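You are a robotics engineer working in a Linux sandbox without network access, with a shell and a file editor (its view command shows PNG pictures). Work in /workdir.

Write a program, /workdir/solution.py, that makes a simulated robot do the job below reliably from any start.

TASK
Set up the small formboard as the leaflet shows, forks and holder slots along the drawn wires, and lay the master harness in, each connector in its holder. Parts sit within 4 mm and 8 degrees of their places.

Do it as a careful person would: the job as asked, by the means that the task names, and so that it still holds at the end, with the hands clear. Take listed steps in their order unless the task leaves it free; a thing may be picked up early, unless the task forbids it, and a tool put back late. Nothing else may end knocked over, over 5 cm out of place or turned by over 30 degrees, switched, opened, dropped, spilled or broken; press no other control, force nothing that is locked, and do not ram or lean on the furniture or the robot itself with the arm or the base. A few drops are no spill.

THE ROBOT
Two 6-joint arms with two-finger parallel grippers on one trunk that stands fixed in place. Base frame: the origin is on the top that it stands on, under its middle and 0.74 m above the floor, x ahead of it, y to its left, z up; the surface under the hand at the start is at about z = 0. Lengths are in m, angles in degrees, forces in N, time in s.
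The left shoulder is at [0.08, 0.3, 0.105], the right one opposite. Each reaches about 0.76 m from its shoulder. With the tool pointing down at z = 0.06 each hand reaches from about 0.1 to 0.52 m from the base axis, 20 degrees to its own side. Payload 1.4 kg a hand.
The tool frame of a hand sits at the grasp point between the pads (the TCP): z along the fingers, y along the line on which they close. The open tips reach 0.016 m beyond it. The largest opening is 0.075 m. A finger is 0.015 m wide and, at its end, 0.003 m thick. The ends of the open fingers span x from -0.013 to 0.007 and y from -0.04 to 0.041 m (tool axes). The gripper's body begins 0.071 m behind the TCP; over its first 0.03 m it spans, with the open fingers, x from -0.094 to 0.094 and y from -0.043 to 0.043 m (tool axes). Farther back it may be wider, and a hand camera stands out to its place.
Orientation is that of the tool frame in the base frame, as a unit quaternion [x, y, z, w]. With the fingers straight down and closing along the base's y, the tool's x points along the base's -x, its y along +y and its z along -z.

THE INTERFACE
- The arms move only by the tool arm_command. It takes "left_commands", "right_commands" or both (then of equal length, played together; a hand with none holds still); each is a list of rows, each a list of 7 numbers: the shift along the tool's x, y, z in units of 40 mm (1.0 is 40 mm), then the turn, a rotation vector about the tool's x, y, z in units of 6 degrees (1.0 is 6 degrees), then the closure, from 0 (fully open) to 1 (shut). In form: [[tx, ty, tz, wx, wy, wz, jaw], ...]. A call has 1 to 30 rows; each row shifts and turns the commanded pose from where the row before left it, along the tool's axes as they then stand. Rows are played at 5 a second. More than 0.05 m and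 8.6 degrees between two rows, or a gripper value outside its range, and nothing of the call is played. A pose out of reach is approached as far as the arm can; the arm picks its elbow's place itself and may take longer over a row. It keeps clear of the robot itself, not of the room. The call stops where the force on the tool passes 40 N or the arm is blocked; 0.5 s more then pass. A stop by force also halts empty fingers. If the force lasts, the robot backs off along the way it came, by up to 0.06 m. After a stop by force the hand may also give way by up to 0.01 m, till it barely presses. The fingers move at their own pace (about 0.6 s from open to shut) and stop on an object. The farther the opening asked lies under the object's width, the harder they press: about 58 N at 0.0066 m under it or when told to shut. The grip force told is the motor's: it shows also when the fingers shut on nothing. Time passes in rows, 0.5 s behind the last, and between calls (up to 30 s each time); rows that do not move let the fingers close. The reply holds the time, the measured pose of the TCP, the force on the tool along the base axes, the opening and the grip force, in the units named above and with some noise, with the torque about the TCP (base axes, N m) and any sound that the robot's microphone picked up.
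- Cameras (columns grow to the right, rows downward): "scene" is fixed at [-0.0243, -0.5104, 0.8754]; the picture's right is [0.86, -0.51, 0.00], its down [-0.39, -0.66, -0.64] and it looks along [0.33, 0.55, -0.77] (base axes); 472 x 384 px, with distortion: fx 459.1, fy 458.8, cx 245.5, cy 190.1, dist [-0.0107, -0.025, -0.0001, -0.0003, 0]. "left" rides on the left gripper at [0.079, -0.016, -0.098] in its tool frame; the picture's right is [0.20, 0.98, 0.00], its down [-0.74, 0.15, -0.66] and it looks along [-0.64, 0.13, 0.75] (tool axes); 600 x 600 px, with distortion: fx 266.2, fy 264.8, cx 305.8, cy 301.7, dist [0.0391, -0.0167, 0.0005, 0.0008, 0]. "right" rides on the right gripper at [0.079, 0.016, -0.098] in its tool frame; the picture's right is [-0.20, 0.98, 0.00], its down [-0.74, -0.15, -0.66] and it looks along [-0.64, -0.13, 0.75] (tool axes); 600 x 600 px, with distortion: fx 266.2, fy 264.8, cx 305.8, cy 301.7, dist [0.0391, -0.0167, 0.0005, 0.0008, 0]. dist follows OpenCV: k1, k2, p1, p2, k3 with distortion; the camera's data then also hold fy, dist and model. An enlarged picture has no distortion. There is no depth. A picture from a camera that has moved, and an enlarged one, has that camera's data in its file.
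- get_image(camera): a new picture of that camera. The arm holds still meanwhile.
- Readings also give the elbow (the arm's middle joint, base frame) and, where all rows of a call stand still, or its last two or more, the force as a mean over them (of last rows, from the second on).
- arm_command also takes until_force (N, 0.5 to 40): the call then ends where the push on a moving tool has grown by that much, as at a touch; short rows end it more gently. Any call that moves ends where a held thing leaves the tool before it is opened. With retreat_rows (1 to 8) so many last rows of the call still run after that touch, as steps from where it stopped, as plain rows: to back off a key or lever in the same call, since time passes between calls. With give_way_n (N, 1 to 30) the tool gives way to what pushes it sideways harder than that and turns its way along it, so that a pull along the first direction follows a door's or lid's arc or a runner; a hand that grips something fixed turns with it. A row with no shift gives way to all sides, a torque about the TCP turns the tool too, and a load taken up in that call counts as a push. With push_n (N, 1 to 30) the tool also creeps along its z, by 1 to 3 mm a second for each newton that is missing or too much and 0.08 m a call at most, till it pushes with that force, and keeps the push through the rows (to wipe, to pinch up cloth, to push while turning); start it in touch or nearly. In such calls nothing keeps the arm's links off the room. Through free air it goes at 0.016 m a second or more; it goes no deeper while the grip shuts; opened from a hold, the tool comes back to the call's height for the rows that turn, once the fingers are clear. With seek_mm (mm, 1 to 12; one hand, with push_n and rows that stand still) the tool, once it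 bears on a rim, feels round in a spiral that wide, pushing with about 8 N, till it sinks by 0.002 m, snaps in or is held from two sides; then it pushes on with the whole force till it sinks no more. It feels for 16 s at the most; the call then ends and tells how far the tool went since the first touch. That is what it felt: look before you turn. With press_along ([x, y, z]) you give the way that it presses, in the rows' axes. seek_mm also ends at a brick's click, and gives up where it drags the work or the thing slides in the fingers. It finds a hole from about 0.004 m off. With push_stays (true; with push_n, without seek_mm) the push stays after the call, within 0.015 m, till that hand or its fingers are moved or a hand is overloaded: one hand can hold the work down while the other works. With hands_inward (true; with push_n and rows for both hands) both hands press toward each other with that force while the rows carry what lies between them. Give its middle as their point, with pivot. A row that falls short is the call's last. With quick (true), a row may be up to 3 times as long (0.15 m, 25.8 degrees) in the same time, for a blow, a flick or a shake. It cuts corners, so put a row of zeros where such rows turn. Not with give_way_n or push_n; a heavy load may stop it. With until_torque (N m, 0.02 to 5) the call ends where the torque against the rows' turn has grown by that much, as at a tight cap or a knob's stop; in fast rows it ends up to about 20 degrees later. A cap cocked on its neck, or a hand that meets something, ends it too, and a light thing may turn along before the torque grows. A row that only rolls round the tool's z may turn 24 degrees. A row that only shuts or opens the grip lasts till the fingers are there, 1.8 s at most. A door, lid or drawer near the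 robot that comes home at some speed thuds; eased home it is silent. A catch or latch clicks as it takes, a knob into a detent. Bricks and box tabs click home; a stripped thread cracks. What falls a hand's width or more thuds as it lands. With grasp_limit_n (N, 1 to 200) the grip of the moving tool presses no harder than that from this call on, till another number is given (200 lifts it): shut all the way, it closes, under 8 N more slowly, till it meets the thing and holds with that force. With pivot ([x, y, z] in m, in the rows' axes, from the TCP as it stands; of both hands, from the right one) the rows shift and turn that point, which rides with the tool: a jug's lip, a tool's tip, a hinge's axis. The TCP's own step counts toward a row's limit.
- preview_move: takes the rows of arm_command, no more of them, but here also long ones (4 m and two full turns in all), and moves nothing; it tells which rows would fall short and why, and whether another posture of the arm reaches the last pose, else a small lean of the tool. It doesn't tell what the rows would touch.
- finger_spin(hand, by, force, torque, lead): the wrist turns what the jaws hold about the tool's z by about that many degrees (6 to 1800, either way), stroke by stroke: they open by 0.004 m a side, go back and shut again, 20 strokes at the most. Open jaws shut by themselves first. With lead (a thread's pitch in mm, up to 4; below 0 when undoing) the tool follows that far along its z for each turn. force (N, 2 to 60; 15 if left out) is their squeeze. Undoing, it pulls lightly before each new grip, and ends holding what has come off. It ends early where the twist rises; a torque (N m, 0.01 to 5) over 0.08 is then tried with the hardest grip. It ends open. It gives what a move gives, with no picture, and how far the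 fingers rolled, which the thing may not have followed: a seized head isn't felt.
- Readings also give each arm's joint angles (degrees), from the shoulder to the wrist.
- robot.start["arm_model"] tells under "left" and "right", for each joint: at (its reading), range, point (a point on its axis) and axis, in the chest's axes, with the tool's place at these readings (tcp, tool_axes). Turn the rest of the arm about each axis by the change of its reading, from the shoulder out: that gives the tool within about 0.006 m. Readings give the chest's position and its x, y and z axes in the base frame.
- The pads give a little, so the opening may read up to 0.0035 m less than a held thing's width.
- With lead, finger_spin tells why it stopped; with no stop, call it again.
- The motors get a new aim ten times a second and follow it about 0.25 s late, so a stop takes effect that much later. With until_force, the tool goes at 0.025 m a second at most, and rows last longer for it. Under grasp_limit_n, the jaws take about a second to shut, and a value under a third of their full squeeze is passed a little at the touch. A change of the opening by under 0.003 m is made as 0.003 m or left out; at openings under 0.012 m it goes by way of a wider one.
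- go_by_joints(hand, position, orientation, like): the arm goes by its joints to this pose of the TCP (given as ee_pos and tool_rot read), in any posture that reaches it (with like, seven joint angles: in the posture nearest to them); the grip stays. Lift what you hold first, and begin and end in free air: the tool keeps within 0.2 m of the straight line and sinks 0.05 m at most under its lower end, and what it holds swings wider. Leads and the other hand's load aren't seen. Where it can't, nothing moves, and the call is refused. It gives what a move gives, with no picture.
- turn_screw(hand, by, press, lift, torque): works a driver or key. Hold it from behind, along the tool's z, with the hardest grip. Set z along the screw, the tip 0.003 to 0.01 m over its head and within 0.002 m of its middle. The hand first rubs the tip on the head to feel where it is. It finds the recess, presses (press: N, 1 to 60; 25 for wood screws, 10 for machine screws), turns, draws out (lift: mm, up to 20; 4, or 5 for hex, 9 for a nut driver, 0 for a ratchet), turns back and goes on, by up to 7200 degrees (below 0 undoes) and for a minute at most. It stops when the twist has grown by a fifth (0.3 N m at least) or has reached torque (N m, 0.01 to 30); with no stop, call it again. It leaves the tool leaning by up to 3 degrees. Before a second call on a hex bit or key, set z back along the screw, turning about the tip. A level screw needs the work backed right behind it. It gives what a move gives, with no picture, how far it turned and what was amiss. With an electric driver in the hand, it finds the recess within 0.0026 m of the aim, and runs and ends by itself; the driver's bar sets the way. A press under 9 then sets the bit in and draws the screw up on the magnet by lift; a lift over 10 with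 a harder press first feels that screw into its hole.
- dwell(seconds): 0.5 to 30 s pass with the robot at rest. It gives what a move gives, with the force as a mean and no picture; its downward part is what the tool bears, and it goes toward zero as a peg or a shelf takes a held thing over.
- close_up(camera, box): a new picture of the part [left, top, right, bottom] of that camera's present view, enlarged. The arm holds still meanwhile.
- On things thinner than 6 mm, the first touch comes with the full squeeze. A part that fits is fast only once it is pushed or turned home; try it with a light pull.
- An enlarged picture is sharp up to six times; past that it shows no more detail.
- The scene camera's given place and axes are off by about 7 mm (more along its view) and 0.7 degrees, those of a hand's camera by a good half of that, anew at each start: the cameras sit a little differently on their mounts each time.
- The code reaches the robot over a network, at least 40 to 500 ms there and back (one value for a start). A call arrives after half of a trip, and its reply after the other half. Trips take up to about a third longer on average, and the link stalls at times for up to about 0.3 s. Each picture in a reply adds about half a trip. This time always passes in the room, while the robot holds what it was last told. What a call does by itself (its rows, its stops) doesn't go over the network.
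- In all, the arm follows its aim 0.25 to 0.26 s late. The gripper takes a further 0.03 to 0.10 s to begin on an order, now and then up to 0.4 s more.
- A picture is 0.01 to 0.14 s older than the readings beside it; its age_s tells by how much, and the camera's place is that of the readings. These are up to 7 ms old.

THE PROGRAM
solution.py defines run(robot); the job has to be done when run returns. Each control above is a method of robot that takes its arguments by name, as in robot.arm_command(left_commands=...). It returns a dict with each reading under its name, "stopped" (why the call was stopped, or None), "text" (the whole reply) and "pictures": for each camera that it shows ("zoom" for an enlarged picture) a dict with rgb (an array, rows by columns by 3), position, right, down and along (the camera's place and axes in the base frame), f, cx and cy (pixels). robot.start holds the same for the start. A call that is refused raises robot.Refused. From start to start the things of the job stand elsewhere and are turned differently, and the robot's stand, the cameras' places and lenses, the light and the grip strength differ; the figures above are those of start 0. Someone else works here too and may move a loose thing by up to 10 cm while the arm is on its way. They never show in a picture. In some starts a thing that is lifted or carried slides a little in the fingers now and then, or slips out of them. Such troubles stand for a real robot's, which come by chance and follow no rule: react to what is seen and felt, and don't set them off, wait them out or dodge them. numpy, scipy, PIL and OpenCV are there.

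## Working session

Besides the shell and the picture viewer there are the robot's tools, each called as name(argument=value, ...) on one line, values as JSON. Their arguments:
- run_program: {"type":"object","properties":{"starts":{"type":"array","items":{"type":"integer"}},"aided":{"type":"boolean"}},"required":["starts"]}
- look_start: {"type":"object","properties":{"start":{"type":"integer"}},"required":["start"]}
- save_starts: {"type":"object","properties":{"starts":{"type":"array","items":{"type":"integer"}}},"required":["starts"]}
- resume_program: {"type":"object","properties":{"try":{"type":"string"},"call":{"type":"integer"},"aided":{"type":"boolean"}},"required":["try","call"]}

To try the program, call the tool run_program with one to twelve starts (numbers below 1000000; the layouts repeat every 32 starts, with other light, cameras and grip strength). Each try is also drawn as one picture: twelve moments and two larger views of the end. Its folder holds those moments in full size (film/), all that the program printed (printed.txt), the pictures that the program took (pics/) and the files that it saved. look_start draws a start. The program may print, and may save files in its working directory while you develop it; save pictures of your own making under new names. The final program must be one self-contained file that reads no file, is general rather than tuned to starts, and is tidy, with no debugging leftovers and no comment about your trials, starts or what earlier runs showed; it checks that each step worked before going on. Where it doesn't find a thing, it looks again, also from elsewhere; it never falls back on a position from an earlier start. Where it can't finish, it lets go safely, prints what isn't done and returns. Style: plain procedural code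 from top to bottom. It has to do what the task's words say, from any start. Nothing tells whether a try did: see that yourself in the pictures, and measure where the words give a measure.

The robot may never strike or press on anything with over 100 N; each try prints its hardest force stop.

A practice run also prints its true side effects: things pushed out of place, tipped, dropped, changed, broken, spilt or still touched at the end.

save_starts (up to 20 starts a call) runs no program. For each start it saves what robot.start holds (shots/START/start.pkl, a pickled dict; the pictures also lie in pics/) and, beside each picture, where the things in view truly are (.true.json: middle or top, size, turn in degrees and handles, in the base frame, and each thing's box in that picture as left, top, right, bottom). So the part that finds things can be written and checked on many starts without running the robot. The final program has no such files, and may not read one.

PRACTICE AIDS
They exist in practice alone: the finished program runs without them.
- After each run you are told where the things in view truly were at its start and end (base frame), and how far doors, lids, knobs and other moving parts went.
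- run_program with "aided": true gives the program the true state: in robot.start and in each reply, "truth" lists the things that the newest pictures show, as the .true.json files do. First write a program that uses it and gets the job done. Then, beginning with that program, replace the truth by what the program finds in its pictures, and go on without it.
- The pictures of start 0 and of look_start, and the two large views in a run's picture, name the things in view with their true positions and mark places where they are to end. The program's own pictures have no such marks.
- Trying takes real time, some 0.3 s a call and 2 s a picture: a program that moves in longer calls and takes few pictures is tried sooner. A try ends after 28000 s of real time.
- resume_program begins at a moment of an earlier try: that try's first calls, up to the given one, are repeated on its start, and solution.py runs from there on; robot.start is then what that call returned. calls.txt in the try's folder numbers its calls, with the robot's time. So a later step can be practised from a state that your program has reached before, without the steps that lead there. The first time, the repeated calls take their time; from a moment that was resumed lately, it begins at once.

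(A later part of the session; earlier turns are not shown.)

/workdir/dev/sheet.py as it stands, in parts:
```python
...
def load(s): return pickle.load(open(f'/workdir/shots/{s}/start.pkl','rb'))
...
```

```bash
cd /workdir; cat > dev/stats.py <<'E'
import json, numpy as np, cv2, pickle
import collections
allp=[]
for s in range(32):
    try: th=json.load(open(f'shots/{s}/pics/000_scene.true.json'))['things']
    except Exception as e: print(e); continue
    d=pickle.load(open(f'shots/{s}/start.pkl','rb'))
    c=collections.Counter(t['name'] for t in th)
    h=[t for t in th if t['name']=='master harness']
    print(s, list(c.values()), [(t['name'][-6:],t['centre'],t['tilt'],t['yaw'],t['foot_top_z']) for t in th if t['tilt']>2 or t['foot_top_z'][0]>0.001], 'H',[(x['centre'][:2],x['yaw'],x['size']) for x in h], np.round(d['right_ee_pos'],2), np.round(d['left_ee_pos'],2))
    allp+= [(s,t) for t in th]
print(set(t['name'] for s,t in allp))
print(set((tuple(t['centre']),t['yaw']) for s,t in allp if t['name']=='fixture block'))
im=np.full((1000,1400,3),255,np.uint8)
def px(x,y): return (int(900-y*1000),int(850-x*1000))
col={'routing fork':(255,0,0),'corner post':(0,160,160),'connector holder':(0,0,255),'master harness':(0,0,0),'fixture block':(99,99,99)}
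for x in np.arange(-0.1,0.8,0.1): cv2.line(im,px(x,-0.5),px(x,0.9),(220,220,220)); cv2.putText(im,f'{x:.1f}',px(x,0.9),0,0.5,(0,0,0))
for y in np.arange(-0.5,0.9,0.1): cv2.line(im,px(-0.1,y),px(0.8,y),(220,220,220)); cv2.putText(im,f'{y:.1f}',px(-0.1,y),0,0.5,(0,0,0))
for s,t in allp:
    cv2.circle(im,px(*t['centre'][:2]),4,col.get(t['name'],(0,255,0)),-1 if t['tilt']<5 else 1)
cv2.imwrite('dev/v/scatter.png',im)
E
python3 dev/stats.py
```

```text
0 [7, 2, 5, 1, 1] [('holder', [0.48, -0.253, 0.017], 90, 26.0, [0.0, 0.033])] H [([0.371, 0.595], 104.0, [0.346, 0.174, 0.018])] [ 0.4  -0.3   0.14] [0.4  0.3  0.13]
1 [7, 2, 5, 1, 1] [('holder', [0.406, -0.135, 0.027], 0, -90.0, [0.007, 0.046])] H [([0.408, 0.589], 89.0, [0.346, 0.174, 0.018])] [ 0.4  -0.3   0.13] [0.4  0.3  0.12]
2 [7, 2, 5, 1, 1] [('holder', [0.462, -0.077, 0.027], 0, -90.0, [0.007, 0.046]), ('holder', [0.512, -0.224, 0.017], 43, 170.0, [-0.01, 0.043])] H [([0.265, 0.556], 22.0, [0.346, 0.174, 0.018])] [ 0.4  -0.3   0.14] [0.4  0.3  0.14]
3 [7, 1, 5, 1, 1, 1] [] H [([0.39, 0.613], 76.0, [0.346, 0.174, 0.018])] [ 0.4  -0.3   0.13] [0.4  0.3  0.12]
4 [7, 2, 5, 1, 1] [('g fork', [0.318, -0.026, 0.007], 90, 6.0, [0.0, 0.014]), ('g fork', [0.433, -0.028, 0.007], 90, -127.0, [0.0, 0.014]), ('holder', [0.406, -0.135, 0.027], 0, -90.0, [0.007, 0.046])] H [([0.362, 0.624], -31.0, [0.346, 0.174, 0.018])] [ 0.4  -0.3   0.13] [0.4  0.3  0.13]
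5 [7, 2, 5, 1, 1] [('g fork', [0.519, -0.037, 0.015], 69, -28.0, [-0.005, 0.034]), ('holder', [0.365, -0.031, 0.017], 43, 93.0, [-0.01, 0.043]), ('holder', [0.186, -0.05, 0.017], 43, -8.0, [-0.01, 0.043])] H [([0.262, 0.622], -121.0, [0.346, 0.174, 0.018])] [ 0.4  -0.3   0.13] [0.4  0.3  0.13]
6 [7, 2, 5, 1, 1] [('g fork', [0.488, 0.2, 0.015], 68, -31.0, [-0.005, 0.036]), ('g fork', [0.247, -0.267, 0.007], 90, 132.0, [0.0, 0.014]), ('holder', [0.362, -0.033, 0.02], 26, -54.0, [-0.008, 0.049]), ('holder', [0.177, -0.063, 0.019], 90, 164.0, [0.0, 0.037])] H [([0.319, 0.586], -66.0, [0.346, 0.174, 0.018])] [ 0.4  -0.3   0.13] [0.4  0.3  0.13]
7 [7, 2, 5, 1, 1] [] H [([0.352, 0.566], 112.0, [0.346, 0.174, 0.018])] [ 0.4  -0.3   0.13] [0.4  0.3  0.14]
8 [7, 2, 5, 1, 1] [] H [([0.433, 0.582], -2.0, [0.346, 0.174, 0.018])] [ 0.4  -0.3   0.13] [0.4  0.3  0.13]
9 [7, 2, 5, 1, 1] [('holder', [0.407, -0.257, 0.017], 90, -10.0, [0.0, 0.033]), ('holder', [0.462, -0.077, 0.027], 0, -90.0, [0.007, 0.046])] H [([0.378, 0.63], 6.0, [0.346, 0.174, 0.018])] [ 0.4  -0.3   0.13] [0.4  0.3  0.11]
10 [7, 2, 5, 1, 1] [('r post', [0.35, -0.393, 0.034], 0, -90.0, [0.007, 0.06])] H [([0.349, 0.368], -48.0, [0.346, 0.174, 0.018])] [ 0.4  -0.3   0.13] [0.4  0.3  0.13]
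11 [6, 2, 5, 1, 1, 1] [('g fork', [0.272, -0.027, 0.017], 62, -90.0, [-0.004, 0.038]), ('r post', [0.008, -0.174, 0.007], 90, 46.0, [-0.001, 0.016]), ('holder', [0.232, -0.031, 0.017], 43, 90.0, [-0.01, 0.043])] H [([0.189, 0.576], 29.0, [0.346, 0.174, 0.018])] [ 0.4  -0.3   0.13] [0.4  0.3  0.11]
12 [7, 2, 5, 1, 1] [] H [([0.316, 0.616], -93.0, [0.346, 0.174, 0.018])] [ 0.4  -0.3   0.13] [0.4  0.3  0.13]
13 [7, 1, 5, 1, 1, 1] [('holder', [0.431, -0.03, 0.016], 47, 3.0, [-0.01, 0.041])] H [([0.41, 0.627], 104.0, [0.346, 0.174, 0.018])] [ 0.4  -0.3   0.13] [0.4  0.3  0.13]
14 [6, 2, 5, 1, 1, 1] [('g fork', [0.355, -0.363, 0.012], 90, -2.0, [0.0, 0.023]), ('g fork', [0.166, -0.031, 0.007], 90, -178.0, [0.0, 0.014]), ('holder', [0.521, -0.311, 0.017], 90, 99.0, [0.0, 0.033])] H [([0.304, 0.518], -140.0, [0.346, 0.174, 0.018])] [ 0.4  -0.3   0.13] [0.4  0.3  0.14]
15 [7, 1, 5, 1, 1, 1] [('holder', [0.497, -0.018, 0.017], 90, -15.0, [0.0, 0.033])] H [([0.307, 0.569], -162.0, [0.346, 0.174, 0.018])] [ 0.4  -0.3   0.13] [0.4  0.3  0.13]
16 [6, 2, 5, 1, 1, 1] [('g fork', [0.088, -0.149, 0.007], 90, 111.0, [0.0, 0.014]), ('holder', [0.286, -0.081, 0.017], 43, -88.0, [-0.01, 0.043])] H [([0.352, 0.548], -66.0, [0.346, 0.174, 0.018])] [ 0.4  -0.3   0.13] [0.4  0.3  0.13]
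17 [6, 2, 5, 1, 1, 1] [('holder', [0.271, -0.03, 0.017], 43, -90.0, [-0.01, 0.043]), ('holder', [0.448, -0.03, 0.017], 43, 91.0, [-0.01, 0.043])] H [([0.278, 0.576], -13.0, [0.346, 0.174, 0.018])] [ 0.4  -0.3   0.13] [0.4  0.3  0.13]
18 [7, 1, 5, 1, 1, 1] [('g fork', [0.425, -0.412, 0.007], 90, 138.0, [0.0, 0.014]), ('holder', [0.374, -0.181, 0.017], 43, -92.0, [-0.01, 0.043])] H [([0.355, 0.455], -164.0, [0.346, 0.174, 0.018])] [ 0.16 -0.54  0.13] [0.4  0.3  0.12]
19 [6, 1, 5, 1, 1, 1] [('g fork', [0.393, -0.271, 0.007], 90, 48.0, [0.0, 0.014]), ('g fork', [0.344, -0.259, 0.007], 90, 89.0, [0.0, 0.014]), ('g fork', [0.167, -0.147, 0.012], 90, 83.0, [0.0, 0.023])] H [([0.376, 0.632], 142.0, [0.346, 0.174, 0.018])] [ 0.4  -0.3   0.13] [0.4  0.3  0.13]
20 [7, 2, 5, 1, 1] [('g fork', [0.286, -0.019, 0.024], 35, 0.0, [-0.005, 0.053])] H [([0.383, 0.62], 136.0, [0.346, 0.174, 0.018])] [ 0.4  -0.3   0.13] [0.4  0.3  0.12]
21 [7, 2, 4, 1, 1, 1] [('holder', [0.464, -0.256, 0.017], 90, -160.0, [0.0, 0.033]), ('holder', [0.365, -0.253, 0.017], 43, -84.0, [-0.01, 0.043])] H [([0.42, 0.536], 4.0, [0.346, 0.174, 0.018])] [ 0.4  -0.3   0.13] [0.4  0.3  0.13]
22 [6, 2, 5, 1, 1, 1] [('g fork', [0.252, -0.36, 0.007], 90, 98.0, [0.0, 0.014]), ('holder', [0.505, -0.351, 0.019], 90, -61.0, [0.0, 0.037])] H [([0.382, 0.486], -23.0, [0.346, 0.174, 0.018])] [ 0.4  -0.3   0.13] [0.4  0.3  0.13]
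23 [6, 2, 5, 1, 1, 1] [('holder', [0.398, -0.029, 0.016], 47, -174.0, [-0.01, 0.041])] H [([0.201, 0.548], -10.0, [0.346, 0.174, 0.018])] [ 0.4  -0.3   0.13] [0.4  0.3  0.13]
24 [7, 2, 5, 1, 1] [('g fork', [0.345, -0.032, 0.019], 54, 90.0, [-0.004, 0.041]), ('holder', [0.279, -0.025, 0.019], 23, 177.0, [-0.005, 0.044]), ('holder', [0.178, -0.132, 0.019], 90, 166.0, [0.0, 0.037]), ('holder', [0.464, -0.025, 0.018], 35, -147.0, [-0.008, 0.044])] H [([0.446, 0.592], -18.0, [0.346, 0.174, 0.018])] [ 0.4  -0.3   0.13] [0.4  0.3  0.11]
25 [6, 2, 4, 1, 1, 1] [] H [([0.305, 0.585], 163.0, [0.346, 0.174, 0.018])] [ 0.4  -0.3   0.13] [0.4  0.3  0.12]
26 [7, 2, 5, 1, 1] [('g fork', [0.48, -0.056, 0.007], 90, 81.0, [0.0, 0.014]), ('holder', [0.493, -0.021, 0.017], 90, 9.0, [0.0, 0.033]), ('holder', [0.411, -0.08, 0.017], 43, -89.0, [-0.01, 0.043]), ('holder', [0.388, -0.299, 0.017], 43, -62.0, [-0.01, 0.043])] H [([0.418, 0.55], 13.0, [0.346, 0.174, 0.018])] [ 0.4  -0.3   0.13] [0.4  0.3  0.13]
27 [7, 2, 5, 1, 1] [('g fork', [0.123, -0.164, 0.012], 90, 143.0, [0.0, 0.023]), ('r post', [0.35, -0.135, 0.034], 0, -90.0, [0.007, 0.06]), ('holder', [0.462, -0.135, 0.027], 0, -90.0, [0.007, 0.046])] H [([0.344, 0.62], -59.0, [0.346, 0.174, 0.018])] [ 0.4  -0.3   0.13] [0.4  0.3  0.13]
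28 [7, 2, 5, 1, 1] [('holder', [0.279, -0.256, 0.017], 90, -6.0, [0.0, 0.033]), ('holder', [0.325, -0.031, 0.017], 43, -94.0, [-0.01, 0.043])] H [([0.303, 0.611], 47.0, [0.346, 0.174, 0.018])] [ 0.4  -0.3   0.13] [0.4  0.3  0.11]
29 [6, 2, 5, 1, 1, 1] [('g fork', [0.166, -0.162, 0.012], 90, 83.0, [0.0, 0.023]), ('g fork', [0.238, -0.193, 0.034], 0, -90.0, [0.007, 0.061]), ('g fork', [0.375, -0.262, 0.012], 90, -4.0, [0.0, 0.023])] H [([0.339, 0.597], 117.0, [0.346, 0.174, 0.018])] [ 0.4  -0.3   0.13] [0.4  0.3  0.13]
30 [7, 2, 5, 1, 1] [('g fork', [0.171, -0.066, 0.007], 90, 16.0, [0.0, 0.014]), ('holder', [0.303, -0.255, 0.017], 90, 10.0, [0.0, 0.033]), ('holder', [0.507, -0.202, 0.017], 43, -163.0, [-0.01, 0.043])] H [([0.35, 0.626], -173.0, [0.346, 0.174, 0.018])] [ 0.4  -0.3   0.13] [0.4  0.3  0.13]
31 [7, 2, 4, 1, 1, 1] [] H [([0.384, 0.49], 98.0, [0.346, 0.174, 0.018])] [ 0.4  -0.3   0.11] [0.4  0.3  0.13]
{'routing fork', 'connector holder', 'master harness', 'corner post', 'fixture block', 'leaflet'}
{((0.35, -0.185, 0.011), -90.0), ((0.3, -0.135, 0.011), -90.0), ((0.35, -0.285, 0.011), -90.0), ((0.35, -0.335, 0.011), -90.0), ((0.35, -0.235, 0.011), -90.0), ((0.35, -0.135, 0.011), -90.0)}
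```

View /workdir/dev/v/scatter.png

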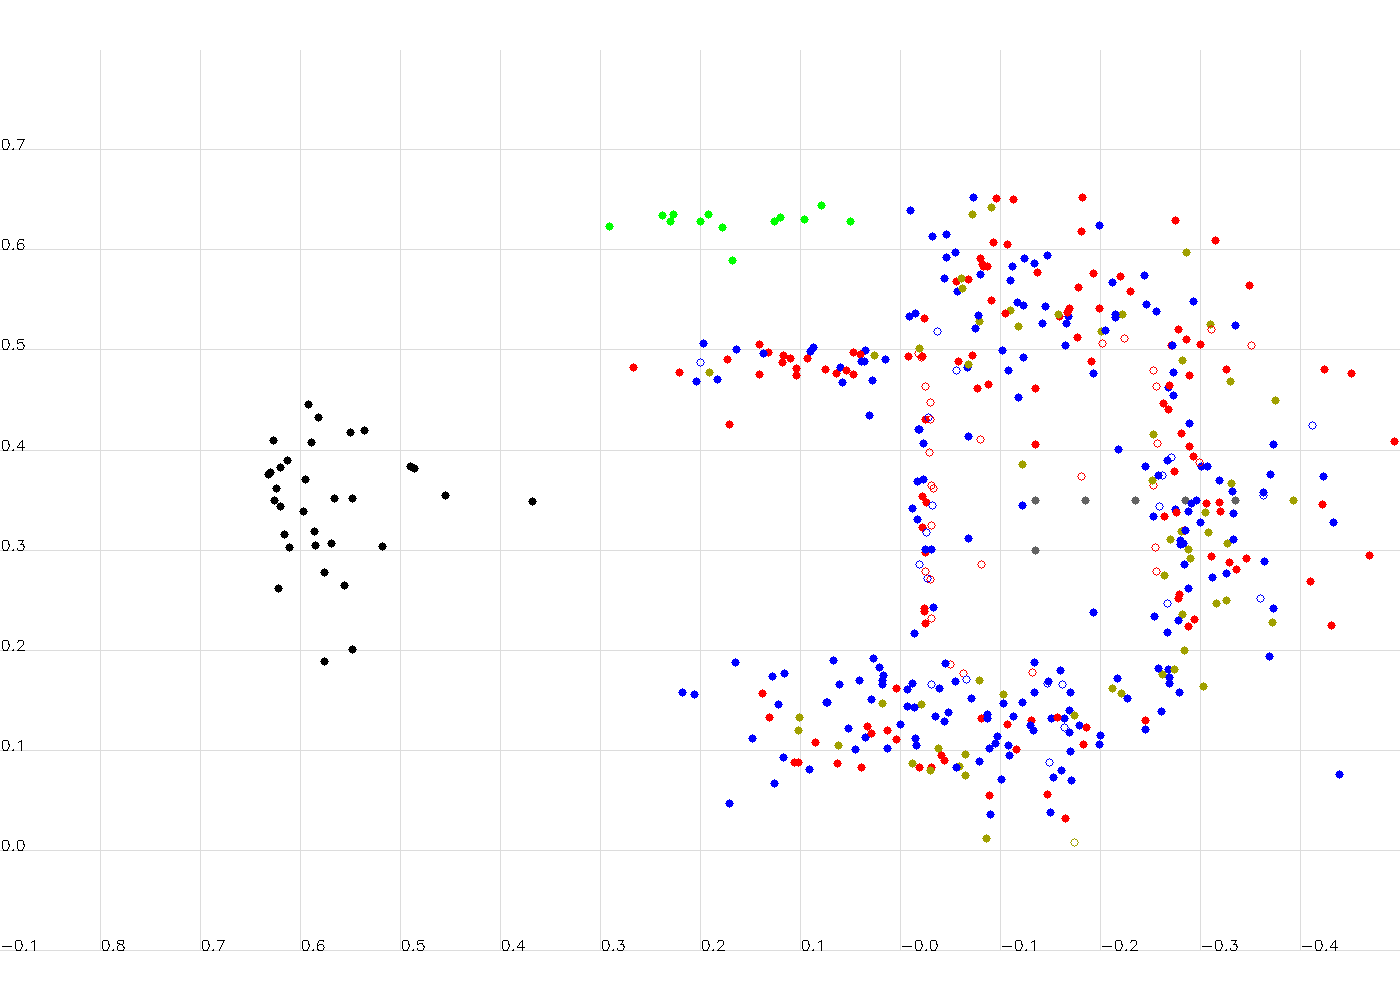

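```bash
cd /workdir; python3 - <<'E'
import json
for s in range(32):
    th=json.load(open(f'shots/{s}/pics/000_scene.true.json'))['things']
    print(s,[ (t['name'][:4],t['centre'],t['size'],t['yaw'],t['tilt']) for t in th if t['name'] in('leaflet','fixture block')])
E
```

```text
0 [('fixt', [0.35, -0.135, 0.011], [0.176, 0.28, 0.021], -90.0, 0)]
1 [('fixt', [0.35, -0.135, 0.011], [0.176, 0.28, 0.021], -90.0, 0)]
2 [('fixt', [0.35, -0.135, 0.011], [0.176, 0.28, 0.021], -90.0, 0)]
3 [('fixt', [0.35, -0.135, 0.011], [0.176, 0.28, 0.021], -90.0, 0), ('leaf', [0.629, 0.2, 0.133], [0.42, 0.193, 0.265], -90.0, 0)]
4 [('fixt', [0.35, -0.135, 0.011], [0.176, 0.28, 0.021], -90.0, 0)]
5 [('fixt', [0.35, -0.135, 0.011], [0.176, 0.28, 0.021], -90.0, 0)]
6 [('fixt', [0.35, -0.135, 0.011], [0.176, 0.28, 0.021], -90.0, 0)]
7 [('fixt', [0.35, -0.185, 0.011], [0.176, 0.28, 0.021], -90.0, 0)]
8 [('fixt', [0.35, -0.135, 0.011], [0.176, 0.28, 0.021], -90.0, 0)]
9 [('fixt', [0.35, -0.135, 0.011], [0.176, 0.28, 0.021], -90.0, 0)]
10 [('fixt', [0.35, -0.335, 0.011], [0.176, 0.28, 0.021], -90.0, 0)]
11 [('fixt', [0.35, -0.135, 0.011], [0.176, 0.28, 0.021], -90.0, 0), ('leaf', [0.629, 0.23, 0.133], [0.42, 0.193, 0.265], -90.0, 0)]
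12 [('fixt', [0.35, -0.135, 0.011], [0.176, 0.28, 0.021], -90.0, 0)]
13 [('fixt', [0.35, -0.135, 0.011], [0.176, 0.28, 0.021], -90.0, 0), ('leaf', [0.636, 0.192, 0.133], [0.42, 0.193, 0.265], -92.0, 0)]
14 [('fixt', [0.35, -0.235, 0.011], [0.176, 0.28, 0.021], -90.0, 0), ('leaf', [0.633, 0.12, 0.133], [0.42, 0.193, 0.265], -89.0, 0)]
15 [('fixt', [0.35, -0.135, 0.011], [0.176, 0.28, 0.021], -90.0, 0), ('leaf', [0.629, 0.2, 0.133], [0.42, 0.193, 0.265], -90.0, 0)]
16 [('fixt', [0.35, -0.185, 0.011], [0.176, 0.28, 0.021], -90.0, 0), ('leaf', [0.635, 0.238, 0.133], [0.42, 0.193, 0.265], -90.0, 0)]
17 [('fixt', [0.35, -0.135, 0.011], [0.176, 0.28, 0.021], -90.0, 0), ('leaf', [0.623, 0.178, 0.133], [0.42, 0.193, 0.265], -84.0, 0)]
18 [('leaf', [0.629, 0.05, 0.133], [0.42, 0.193, 0.265], -90.0, 0), ('fixt', [0.35, -0.285, 0.011], [0.176, 0.28, 0.021], -90.0, 0)]
19 [('fixt', [0.35, -0.135, 0.011], [0.176, 0.28, 0.021], -90.0, 0), ('leaf', [0.629, 0.2, 0.133], [0.42, 0.193, 0.265], -90.0, 0)]
20 [('fixt', [0.35, -0.135, 0.011], [0.176, 0.28, 0.021], -90.0, 0)]
21 [('fixt', [0.35, -0.135, 0.011], [0.176, 0.28, 0.021], -90.0, 0), ('leaf', [0.629, 0.126, 0.133], [0.42, 0.193, 0.265], -90.0, 0)]
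22 [('fixt', [0.35, -0.235, 0.011], [0.176, 0.28, 0.021], -90.0, 0), ('leaf', [0.631, 0.096, 0.133], [0.42, 0.193, 0.265], -88.0, 0)]
23 [('fixt', [0.3, -0.135, 0.011], [0.176, 0.28, 0.021], -90.0, 0), ('leaf', [0.59, 0.168, 0.133], [0.42, 0.193, 0.265], -90.0, 0)]
24 [('fixt', [0.35, -0.135, 0.011], [0.176, 0.28, 0.021], -90.0, 0)]
25 [('fixt', [0.35, -0.135, 0.011], [0.176, 0.28, 0.021], -90.0, 0), ('leaf', [0.624, 0.291, 0.133], [0.42, 0.193, 0.265], -89.0, 0)]
26 [('fixt', [0.35, -0.185, 0.011], [0.176, 0.28, 0.021], -90.0, 0)]
27 [('fixt', [0.35, -0.135, 0.011], [0.176, 0.28, 0.021], -90.0, 0)]
28 [('fixt', [0.35, -0.135, 0.011], [0.176, 0.28, 0.021], -90.0, 0)]
29 [('fixt', [0.35, -0.135, 0.011], [0.176, 0.28, 0.021], -90.0, 0), ('leaf', [0.636, 0.227, 0.133], [0.42, 0.193, 0.265], -92.0, 0)]
30 [('fixt', [0.35, -0.135, 0.011], [0.176, 0.28, 0.021], -90.0, 0)]
31 [('fixt', [0.35, -0.235, 0.011], [0.176, 0.28, 0.021], -90.0, 0), ('leaf', [0.645, 0.079, 0.133], [0.42, 0.193, 0.265], -89.0, 0)]
```

```bash
cd /workdir; cat > solution.py <<'E'
import numpy as np
def run(robot):
    for box in ([140,0,310,110],[150,5,230,65],[225,5,305,65],[150,50,230,110],[225,50,305,110],[135,115,295,225]):
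        r=robot.close_up(camera='scene',box=box)
        print(r['text'])
        p=r['pictures']['zoom']; print({k:(v if k!='rgb' else v.shape) for k,v in p.items()})
    r=robot.close_up(camera='left',box=[0,0,600,600])
    p=r['pictures']['zoom']; print({k:(v if k!='rgb' else v.shape) for k,v in p.items()})
    r=robot.close_up(camera='left',box=[200,150,400,350])
    p=r['pictures']['zoom']; print({k:(v if k!='rgb' else v.shape) for k,v in p.items()})
    r=robot.get_image(camera='left')
    print(r.keys()); print(r['text'])
    r=robot.arm_command(left_commands=[[0,0,-0.5,0,0,0,0]]*4)
    print(r.keys()); print(r['text']); print(r['pictures'].keys())
    print([a for a in dir(robot) if not a.startswith('_')])
E
```

```text
(no output)
```

run_program(starts=[10])

```text
start 10: the program ran to its end; ended at 4 s after 10 calls; force stops 0; side effects: none; picture: runs/004_start10/film.png
truly, at the start (base frame, m): routing fork middle [0.152, -0.227, 0.027], turned 54.0 degrees; routing fork middle [0.076, -0.439, 0.027], turned -124.0 degrees; routing fork middle [0.546, -0.246, 0.027], turned 22.0 degrees; routing fork middle [0.493, -0.123, 0.027], turned -114.0 degrees; routing fork middle [0.401, -0.218, 0.027], turned 103.0 degrees; routing fork middle [0.477, -0.193, 0.027], turned 170.0 degrees; routing fork middle [0.187, -0.045, 0.027], turned 80.0 degrees; corner post middle [0.519, -0.201, 0.027], turned -87.0 degrees; corner post middle [0.35, -0.393, 0.034], turned -90.0 degrees; connector holder middle [0.63, -0.275, 0.02], turned -112.0 degrees; connector holder middle [0.565, -0.349, 0.02], turned 119.0 degrees; connector holder middle [0.295, -0.469, 0.02], turned -28.0 degrees; connector holder middle [0.409, -0.494,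 0.02], turned -4.0 degrees; connector holder middle [0.477, -0.451, 0.02], turned -167.0 degrees; master harness middle [0.349, 0.368, 0.009], turned -48.0 degrees; fixture block middle [0.35, -0.335, 0.011], turned -90.0 degrees
truly, at the end (base frame, m): routing fork middle [0.152, -0.227, 0.027], turned 54.0 degrees; routing fork middle [0.076, -0.439, 0.027], turned -124.0 degrees; routing fork middle [0.546, -0.246, 0.027], turned 22.0 degrees; routing fork middle [0.493, -0.123, 0.027], turned -114.0 degrees; routing fork middle [0.401, -0.218, 0.027], turned 103.0 degrees; routing fork middle [0.477, -0.193, 0.027], turned 170.0 degrees; routing fork middle [0.187, -0.045, 0.027], turned 80.0 degrees; corner post middle [0.519, -0.201, 0.027], turned -87.0 degrees; corner post middle [0.35, -0.393, 0.034], turned -90.0 degrees; connector holder middle [0.63, -0.275, 0.02], turned -112.0 degrees; connector holder middle [0.565, -0.349, 0.02], turned 119.0 degrees; connector holder middle [0.295, -0.469, 0.02], turned -28.0 degrees; connector holder middle [0.409, -0.494, 0.02], turned -4.0 degrees; connector holder middle [0.477, -0.451, 0.02], turned -167.0 degrees; master harness middle [0.349, 0.368, 0.009], turned -48.0 degrees; fixture block middle [0.35, -0.335, 0.011], turned -90.0 degrees
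 -0.1388,  1.1723]), 'right': array([ 0.1254, -0.9921,  0.    ]), 'down': array([-0.9489, -0.1199, -0.2919]), 'along': array([ 0.2896,  0.0366, -0.9564]), 'f': 2387.1, 'cx': 120.6, 'cy': 840.6, 'age_s': 0.11, 'rgb': (383, 472, 3)}
2.95 times; it has an f, cx and cy of its own
{'position': array([-0.0634, -0.1388,  1.1723]), 'right': array([ 0.1254, -0.9921,  0.    ]), 'down': array([-0.9489, -0.1199, -0.2919]), 'along': array([ 0.2896,  0.0366, -0.9564]), 'f': 1195.5, 'cx': 326.0, 'cy': 250.7, 'age_s': 0.102, 'rgb': (383, 472, 3)}
{'position': array([0.3192, 0.2814, 0.2298]), 'right': array([-2.059e-01,  9.786e-01,  9.000e-04]), 'down': array([0.7384, 0.1548, 0.6564]), 'along': array([ 0.6421,  0.1359, -0.7544]), 'f': 259.9, 'cx': 308.1, 'cy': 302.9, 'age_s': 0.094, 'rgb': (600, 600, 3)}
{'position': array([0.3192, 0.2814, 0.2298]), 'right': array([-2.059e-01,  9.786e-01,  9.000e-04]), 'down': array([0.7384, 0.1548, 0.6564]), 'along': array([ 0.6422,  0.1359, -0.7544]), 'f': 800.5, 'cx': 317.3, 'cy': 454.1, 'age_s': 0.087, 'rgb': (600, 600, 3)}
dict_keys(['stopped', 'text', 'taken', 'pictures'])
taken
dict_keys(['stopped', 'text', 't', 'left_ee_pos', 'left_tool_rot', 'left_force', 'left_moment', 'left_width', 'left_finger_force', 'left_joint angles', 'left_elbow', 'left hand out of reach, approached as far as the arm can', 'right_ee_pos', 'right_tool_rot', 'right_force', 'right_moment', 'right_width', 'right_finger_force', 'right_joint angles', 'right_elbow', "left joints allow a turn about the tool's z of", 'chest position', 'chest axes', 'pictures'])
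t: 4.3
left_ee_pos: [0.3972, 0.2976, 0.1536]
left_tool_rot: [-0.001, 1.0, 0.0, 0.0]
left_force: [-3.0, 0.3, -1.4]
left_moment: [0.01, 0.01, -0.02]
left_width: 0.075
left_finger_force: 0.1
left_joint angles: [0.4, 25.6, 0.0, 66.6, 87.9, 90.0, 0.5]
left_elbow: [0.1938, 0.2989, 0.3429]
left hand out of reach, approached as far as the arm can: row 2 (row 2: joint 4 at its end (1 is at the shoulder); short by 0.018 m and 0.0 degrees)
right_ee_pos: [0.3993, -0.298, 0.1303]
right_tool_rot: [0.002, 1.0, 0.002, 0.003]
right_force: [-0.5, 0.6, 0.1]
right_moment: [0.0, -0.03, 0.03]
right_width: 0.075
right_finger_force: 0.0
right_joint angles: [0.2, 24.9, 0.0, 72.8, 81.9, 89.8, 0.4]
right_elbow: [0.191, -0.299, 0.3441]
left joints allow a turn about the tool's z of: [120.0, -120.0]
chest position: [0.0001, 0.0001, 0.105]
chest axes: [[1.0, 0.0, 0.0], [0.0, 1.0, 0.0], [0.0, 0.0, 1.0]]
dict_keys([])
['Refused', 'start']
```

```bash
cd /workdir; ls -R runs/004_start10; cat runs/004_start10/calls.txt; cd runs/004_start10/pics; python3 - <<'E'
import cv2,glob,numpy as np
fs=sorted(glob.glob('*zoom*.png')); print(fs)
ims=[cv2.resize(cv2.imread(f),None,fx=2,fy=2,interpolation=cv2.INTER_CUBIC) for f in fs[1:5]]
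h=min(i.shape[0] for i in ims); w=min(i.shape[1] for i in ims)
ims=[i[:h,:w] for i in ims]
cv2.imwrite('/workdir/dev/v/leaf.png',np.vstack([np.hstack(ims[:2]),np.hstack(ims[2:])]))
E
```

```text
runs/004_start10:
calls.txt
film
film.png
pics
printed.txt
solution.py

runs/004_start10/film:
00_0s.png
01_0s.png
02_0s.png
03_0s.png
04_0s.png
05_0s.png
06_4s.png
07_4s.png
08_4s.png
09_4s.png
10_4s.png
11_4s.png

runs/004_start10/pics:
000_left.json
000_left.png
000_right.json
000_right.png
000_scene.json
000_scene.png
001_zoom.json
001_zoom.png
002_zoom.json
002_zoom.png
003_zoom.json
003_zoom.png
004_zoom.json
004_zoom.png
005_zoom.json
005_zoom.png
006_zoom.json
006_zoom.png
007_zoom.json
007_zoom.png
008_zoom.json
008_zoom.png
009_left.json
009_left.png
1 0.1 s close_up
2 0.5 s close_up
3 0.8 s close_up
4 1.2 s close_up
5 1.6 s close_up
6 1.9 s close_up
7 2.3 s close_up
8 2.6 s close_up
9 3.0 s get_image
10 4.3 s arm_command
['001_zoom.png', '002_zoom.png', '003_zoom.png', '004_zoom.png', '005_zoom.png', '006_zoom.png', '007_zoom.png', '008_zoom.png']
```

View /workdir/dev/v/leaf.png

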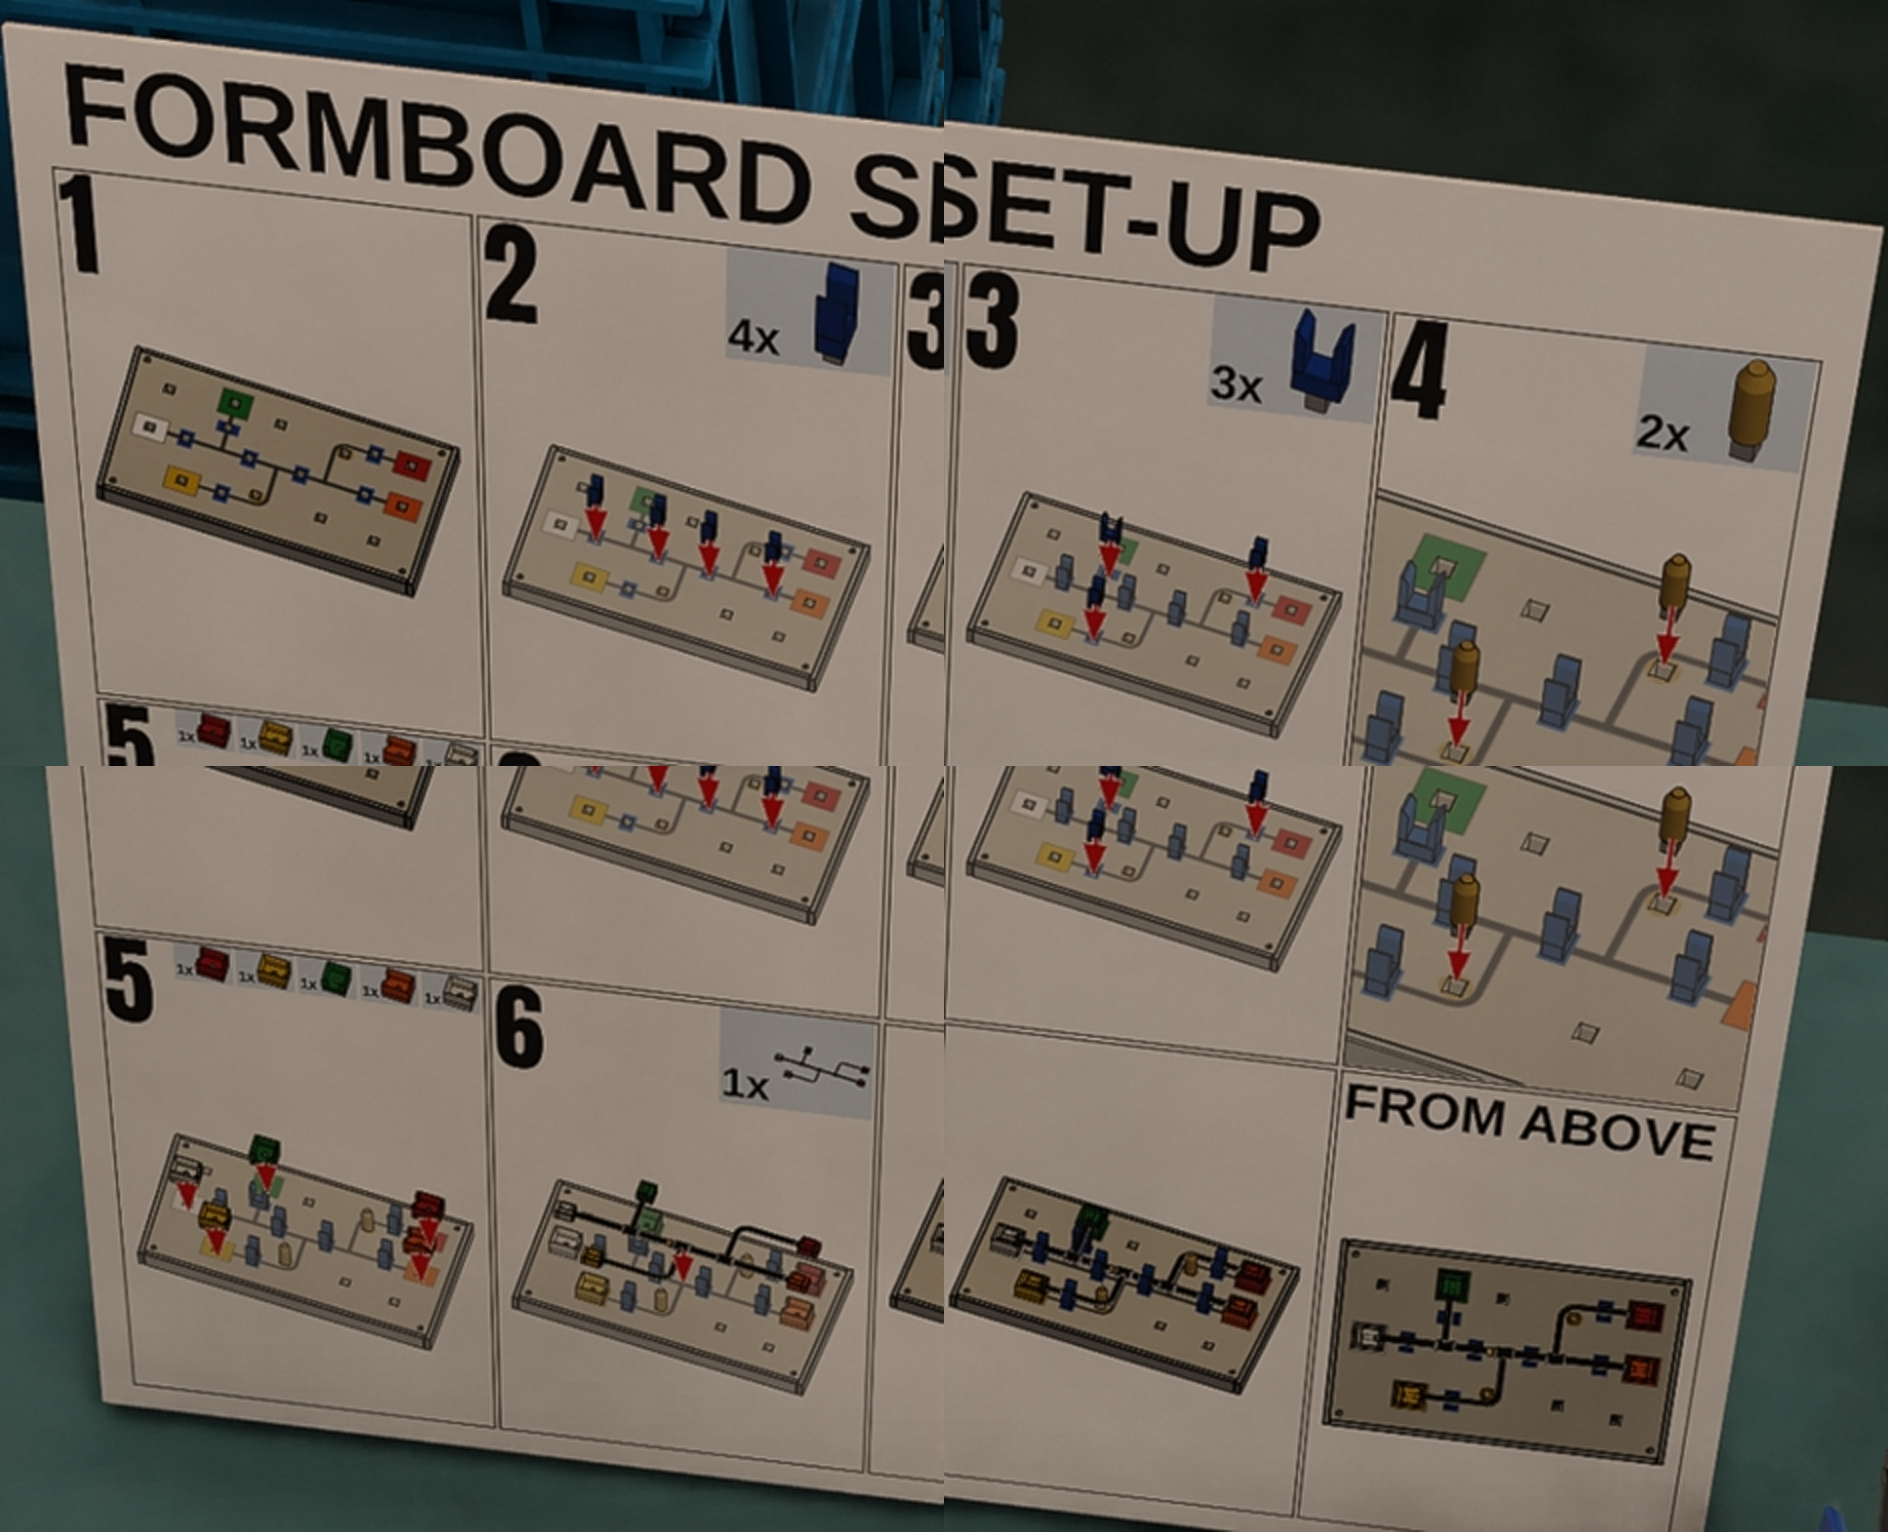

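View /workdir/runs/004_start10/film.png

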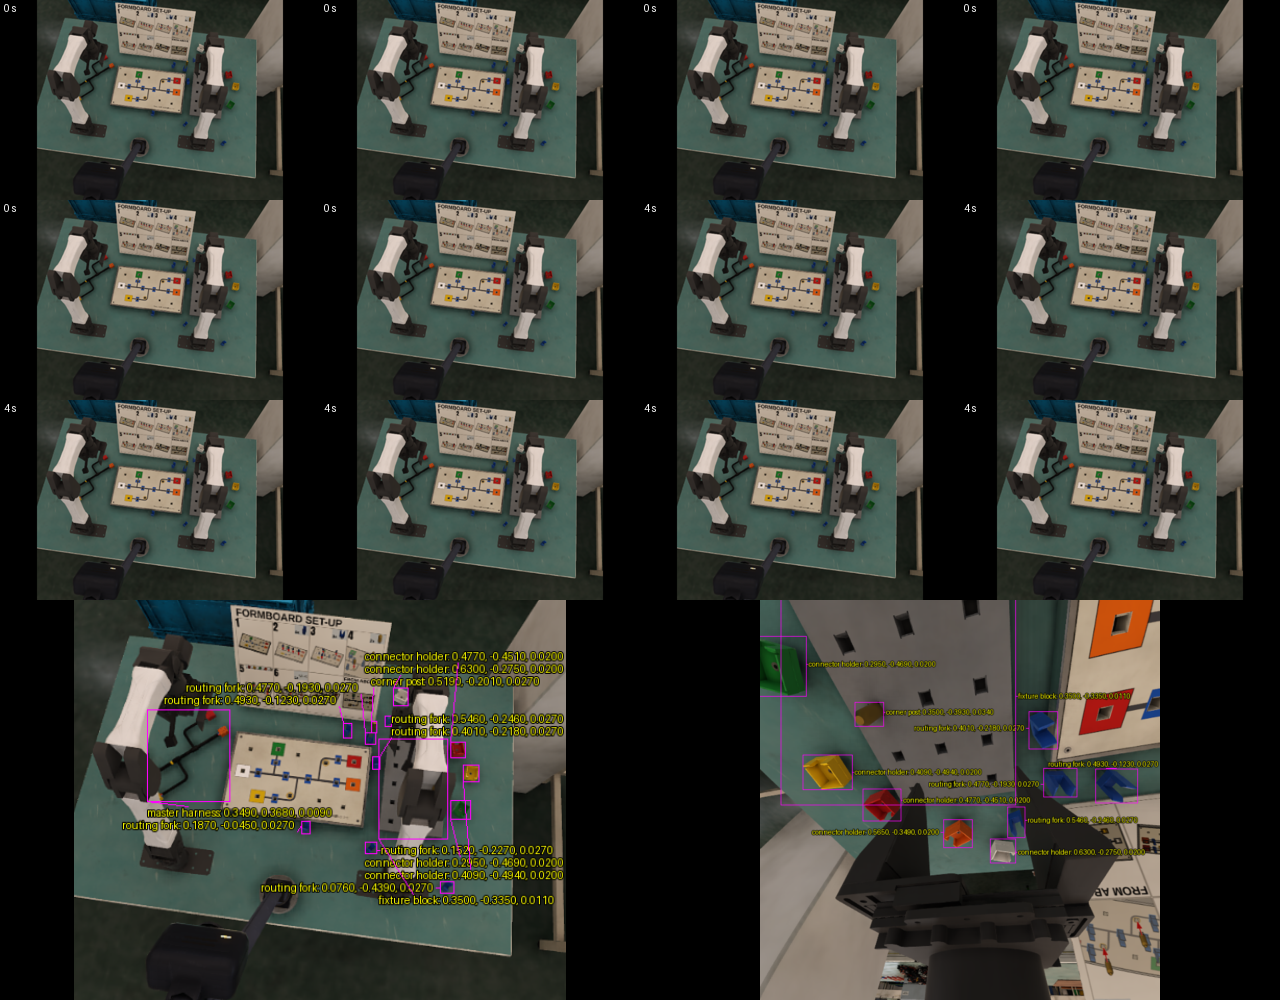

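View /workdir/runs/004_start10/pics/006_zoom.png

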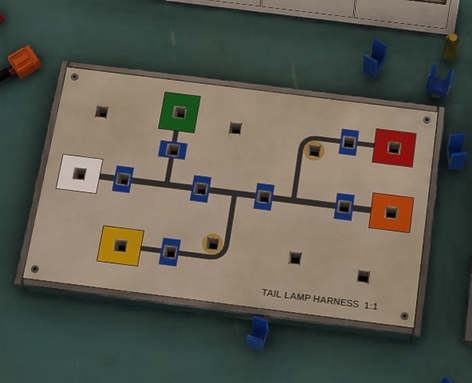

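```bash
cd /workdir; cat > dev/kin.py <<'E'
import numpy as np, cv2, pickle, time, os
from scipy.spatial.transform import Rotation as Rot
SIGN={'left':-1.0,'right':1.0}
BASE={'left':np.array([0.06,0.3,0.105]),'right':np.array([0.06,-0.3,0.105])}
L0,L1,L2,L3,LZ,LX=0.02,0.264,0.2523,0.0741,0.166,0.0439
BEND=np.radians(13.76)
def Rx(a): c,s=np.cos(a),np.sin(a); return np.array([[1,0,0],[0,c,-s],[0,s,c]])
def Ry(a): c,s=np.cos(a),np.sin(a); return np.array([[c,0,s],[0,1,0],[-s,0,c]])
def Rz(a): c,s=np.cos(a),np.sin(a); return np.array([[c,-s,0],[s,c,0],[0,0,1]])
def pose(R=np.eye(3),p=(0,0,0)):
    T=np.eye(4); T[:3,:3]=R; T[:3,3]=p; return T
def inv(T): return pose(T[:3,:3].T,-T[:3,:3].T@T[:3,3])
def joints_of(side,a):
    s=SIGN[side]; return np.radians([s*a[0],a[1],a[3],a[4],s*(a[5]-90),s*a[6]])
def fk(side,q):
    R=Rz(q[0]); p=BASE[side]+R@[L0,0,0]
    p=p+R@Ry(q[1])@[0,0,L1]
    p=p+R@Ry(q[1]+q[2]-BEND)@[0,0,L2]
    R=R@Ry(q[1]+q[2]+q[3]); p=p+R@[0,0,L3]
    R=R@Rx(q[4])@Rz(q[5])
    return pose(R,p+R@[LX,0,LZ])
def ik(side,T):
    R=T[:3,:3]; w=T[:3,3]-R@[LX,0,LZ]-BASE[side]
    q0=np.arctan2(w[1],w[0]); M=Rz(-q0)@R
    q4=np.arcsin(np.clip(-M[1,2],-1,1)); pitch=np.arctan2(M[0,2],M[2,2])%(2*np.pi); q5=np.arctan2(M[1,0],M[1,1])
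    r=np.hypot(w[0],w[1])-L0-L3*np.sin(pitch); h=w[2]-L3*np.cos(pitch)
    c=(r*r+h*h-L1*L1-L2*L2)/(2*L1*L2)
    if abs(c)>1: return None
    e=np.arccos(c); q1=np.arctan2(r,h)-np.arctan2(L2*np.sin(e),L1+L2*np.cos(e))
    return np.array([q0,q1,e+BEND,pitch-q1-e-BEND,q4,q5])
LO=np.radians([-148,-88,2,-88,-88,-118]); HI=np.radians([148,118,175,88,88,118])
def ok(q,m=2): return q is not None and np.all(q>LO+np.radians(m)) and np.all(q<HI-np.radians(m))
def read_pose(r,side): return pose(Rot.from_quat(r[side+'_tool_rot']).as_matrix(),r[side+'_ee_pos'])
def rows_between(Ts,jaw):
    rows=[]
    for A,B in zip(Ts[:-1],Ts[1:]):
        D=inv(A)@B
        rows.append([*(D[:3,3]/0.04),*(np.degrees(Rot.from_matrix(D[:3,:3]).as_rotvec())/6),jaw])
    return [[float(x) for x in r] for r in rows]
def tool(p,yaw=0,tilt=0,side_tilt=0):
    # yaw: direction the camera looks; tilt>0: fingers point outward along yaw
    return pose(Rz(np.radians(yaw))@Ry(np.radians(180-tilt))@Rx(np.radians(side_tilt)),p)
def dpose(A,B):
    D=inv(A)@B
    return np.round((B[:3,3]-A[:3,3])*1000,1), np.round(A[:3,:3]@np.degrees(Rot.from_matrix(D[:3,:3]).as_rotvec()),2)
E
cat > dev/mv.py <<'E'
S={}
LOG=[]
def init(robot):
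    S['robot']=robot; S['r']=robot.start
    S['cmd']={s:read_pose(robot.start,s) for s in SIGN}; S['jaw']={s:0.0 for s in SIGN}
def send(side,rows,**k):
    for i in range(0,len(rows),30):
        r=S['robot'].arm_command(**{side+'_commands':rows[i:i+30]},**k); S['r']=r
        if r['stopped']: print('STOP',r['stopped']); break
    return r
def goj(side,T,hold=1):
    q0=ik(side,S['cmd'][side]); q1=ik(side,T)
    assert ok(q1,0),(q1 if q1 is None else np.degrees(q1))
    n=1
    while True:
        Ts=[S['cmd'][side]]+[fk(side,q0+(q1-q0)*t) for t in np.arange(1,n+1)/n]
        rows=rows_between(Ts,S['jaw'][side])
        a=np.array(rows)
        if np.linalg.norm(a[:,:3],axis=1).max()<0.9 and np.linalg.norm(a[:,3:6],axis=1).max()<1.3: break
        n+=1
    rows+=[[0,0,0,0,0,0,S['jaw'][side]]]*hold
    r=send(side,rows); S['cmd'][side]=T
    return r
def snap(side,box=None,tag=''):
    r=S['robot'].get_image(camera=side) if box is None else S['robot'].close_up(camera=side,box=[int(b) for b in box])
    p=r['pictures'][side if box is None else 'zoom']
    LOG.append(dict(side=side,pic=p,tag=tag,r={k:v for k,v in S['r'].items() if k!='pictures'},cmd=dict(S['cmd']),truth=r.get('truth')))
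    return p
def save(): pickle.dump(LOG,open('log.pkl','wb'))
E
cat > dev/e1.py <<'E'
def run(robot):
    init(robot); print(os.getcwd(), os.path.exists('/workdir/dev/kin.py'), os.cpu_count())
    for side in SIGN:
        q=joints_of(side,robot.start[side+'_joint angles']); print(dpose(fk(side,q),read_pose(robot.start,side)), np.degrees(q),np.degrees(ik(side,read_pose(robot.start,side))))
    side='left'
    snap(side)
    for i in range(3):
        r=send(side,[[0]*7]*2); print('zero',r['t'],dpose(S['cmd'][side],read_pose(r,side)),r[side+'_force'])
    for p,yaw,tilt,st in [((0.30,0.2,0.14),0,0,0),((0.25,0.1,0.14),0,0,0),((0.36,0.1,0.1),-30,0,0),((0.36,0.3,0.1),-90,-10,0),((0.36,0.1,0.1),60,0,0),((0.3,0.25,0.12),-100,0,0),((0.3,0.15,0.08),0,20,0),((0.42,0.1,0.1),-20,30,0),((0.42,0.25,0.1),0,10,20),((0.3,0.2,0.09),0,-25,0),((0.25,0.2,0.15),0,0,0)]:
        T=tool(p,yaw,tilt,st)
        if not ok(ik(side,T)): print('skip',p,ik(side,T)); continue
        r=goj(side,T,2)
        q=joints_of(side,r[side+'_joint angles'])
        print(p,r['t'],'cmd->read',dpose(T,read_pose(r,side)),'fk',dpose(fk(side,q),read_pose(r,side)),'dq',np.round(np.degrees(q-ik(side,T)),2),r[side+'_force'])
        snap(side)
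    for i in range(8):
        r=send(side,[[0,0.025,0,0,0,0,0],[0]*7]);S['cmd'][side]=S['cmd'][side]@pose(p=[0,0.001,0]); print('y+1',r['t'],dpose(S['cmd'][side],read_pose(r,side)),r[side+'_force'])
    for i in range(8):
        r=send(side,[[0.025,0,0,0,0,0,0],[0]*7]);S['cmd'][side]=S['cmd'][side]@pose(p=[0.001,0,0]); print('x+1',r['t'],dpose(S['cmd'][side],read_pose(r,side)),r[side+'_force'])
    for j in (0.25,0.5,0.75,1.0):
        S['jaw'][side]=j; r=send(side,[[0]*6+[j]]*3); print(r['left_width'],r['left_finger_force']); snap(side,[150,150,450,450])
    save()
E
cat dev/kin.py dev/mv.py dev/e1.py > solution.py; python3 -c "
exec(open('dev/kin.py').read())
for s in SIGN:
  q=np.radians([10,20,80,70,15,30]); print(np.degrees(ik(s,fk(s,q))))"
```

```text
[10. 20. 80. 70. 15. 30.]
[10. 20. 80. 70. 15. 30.]
```

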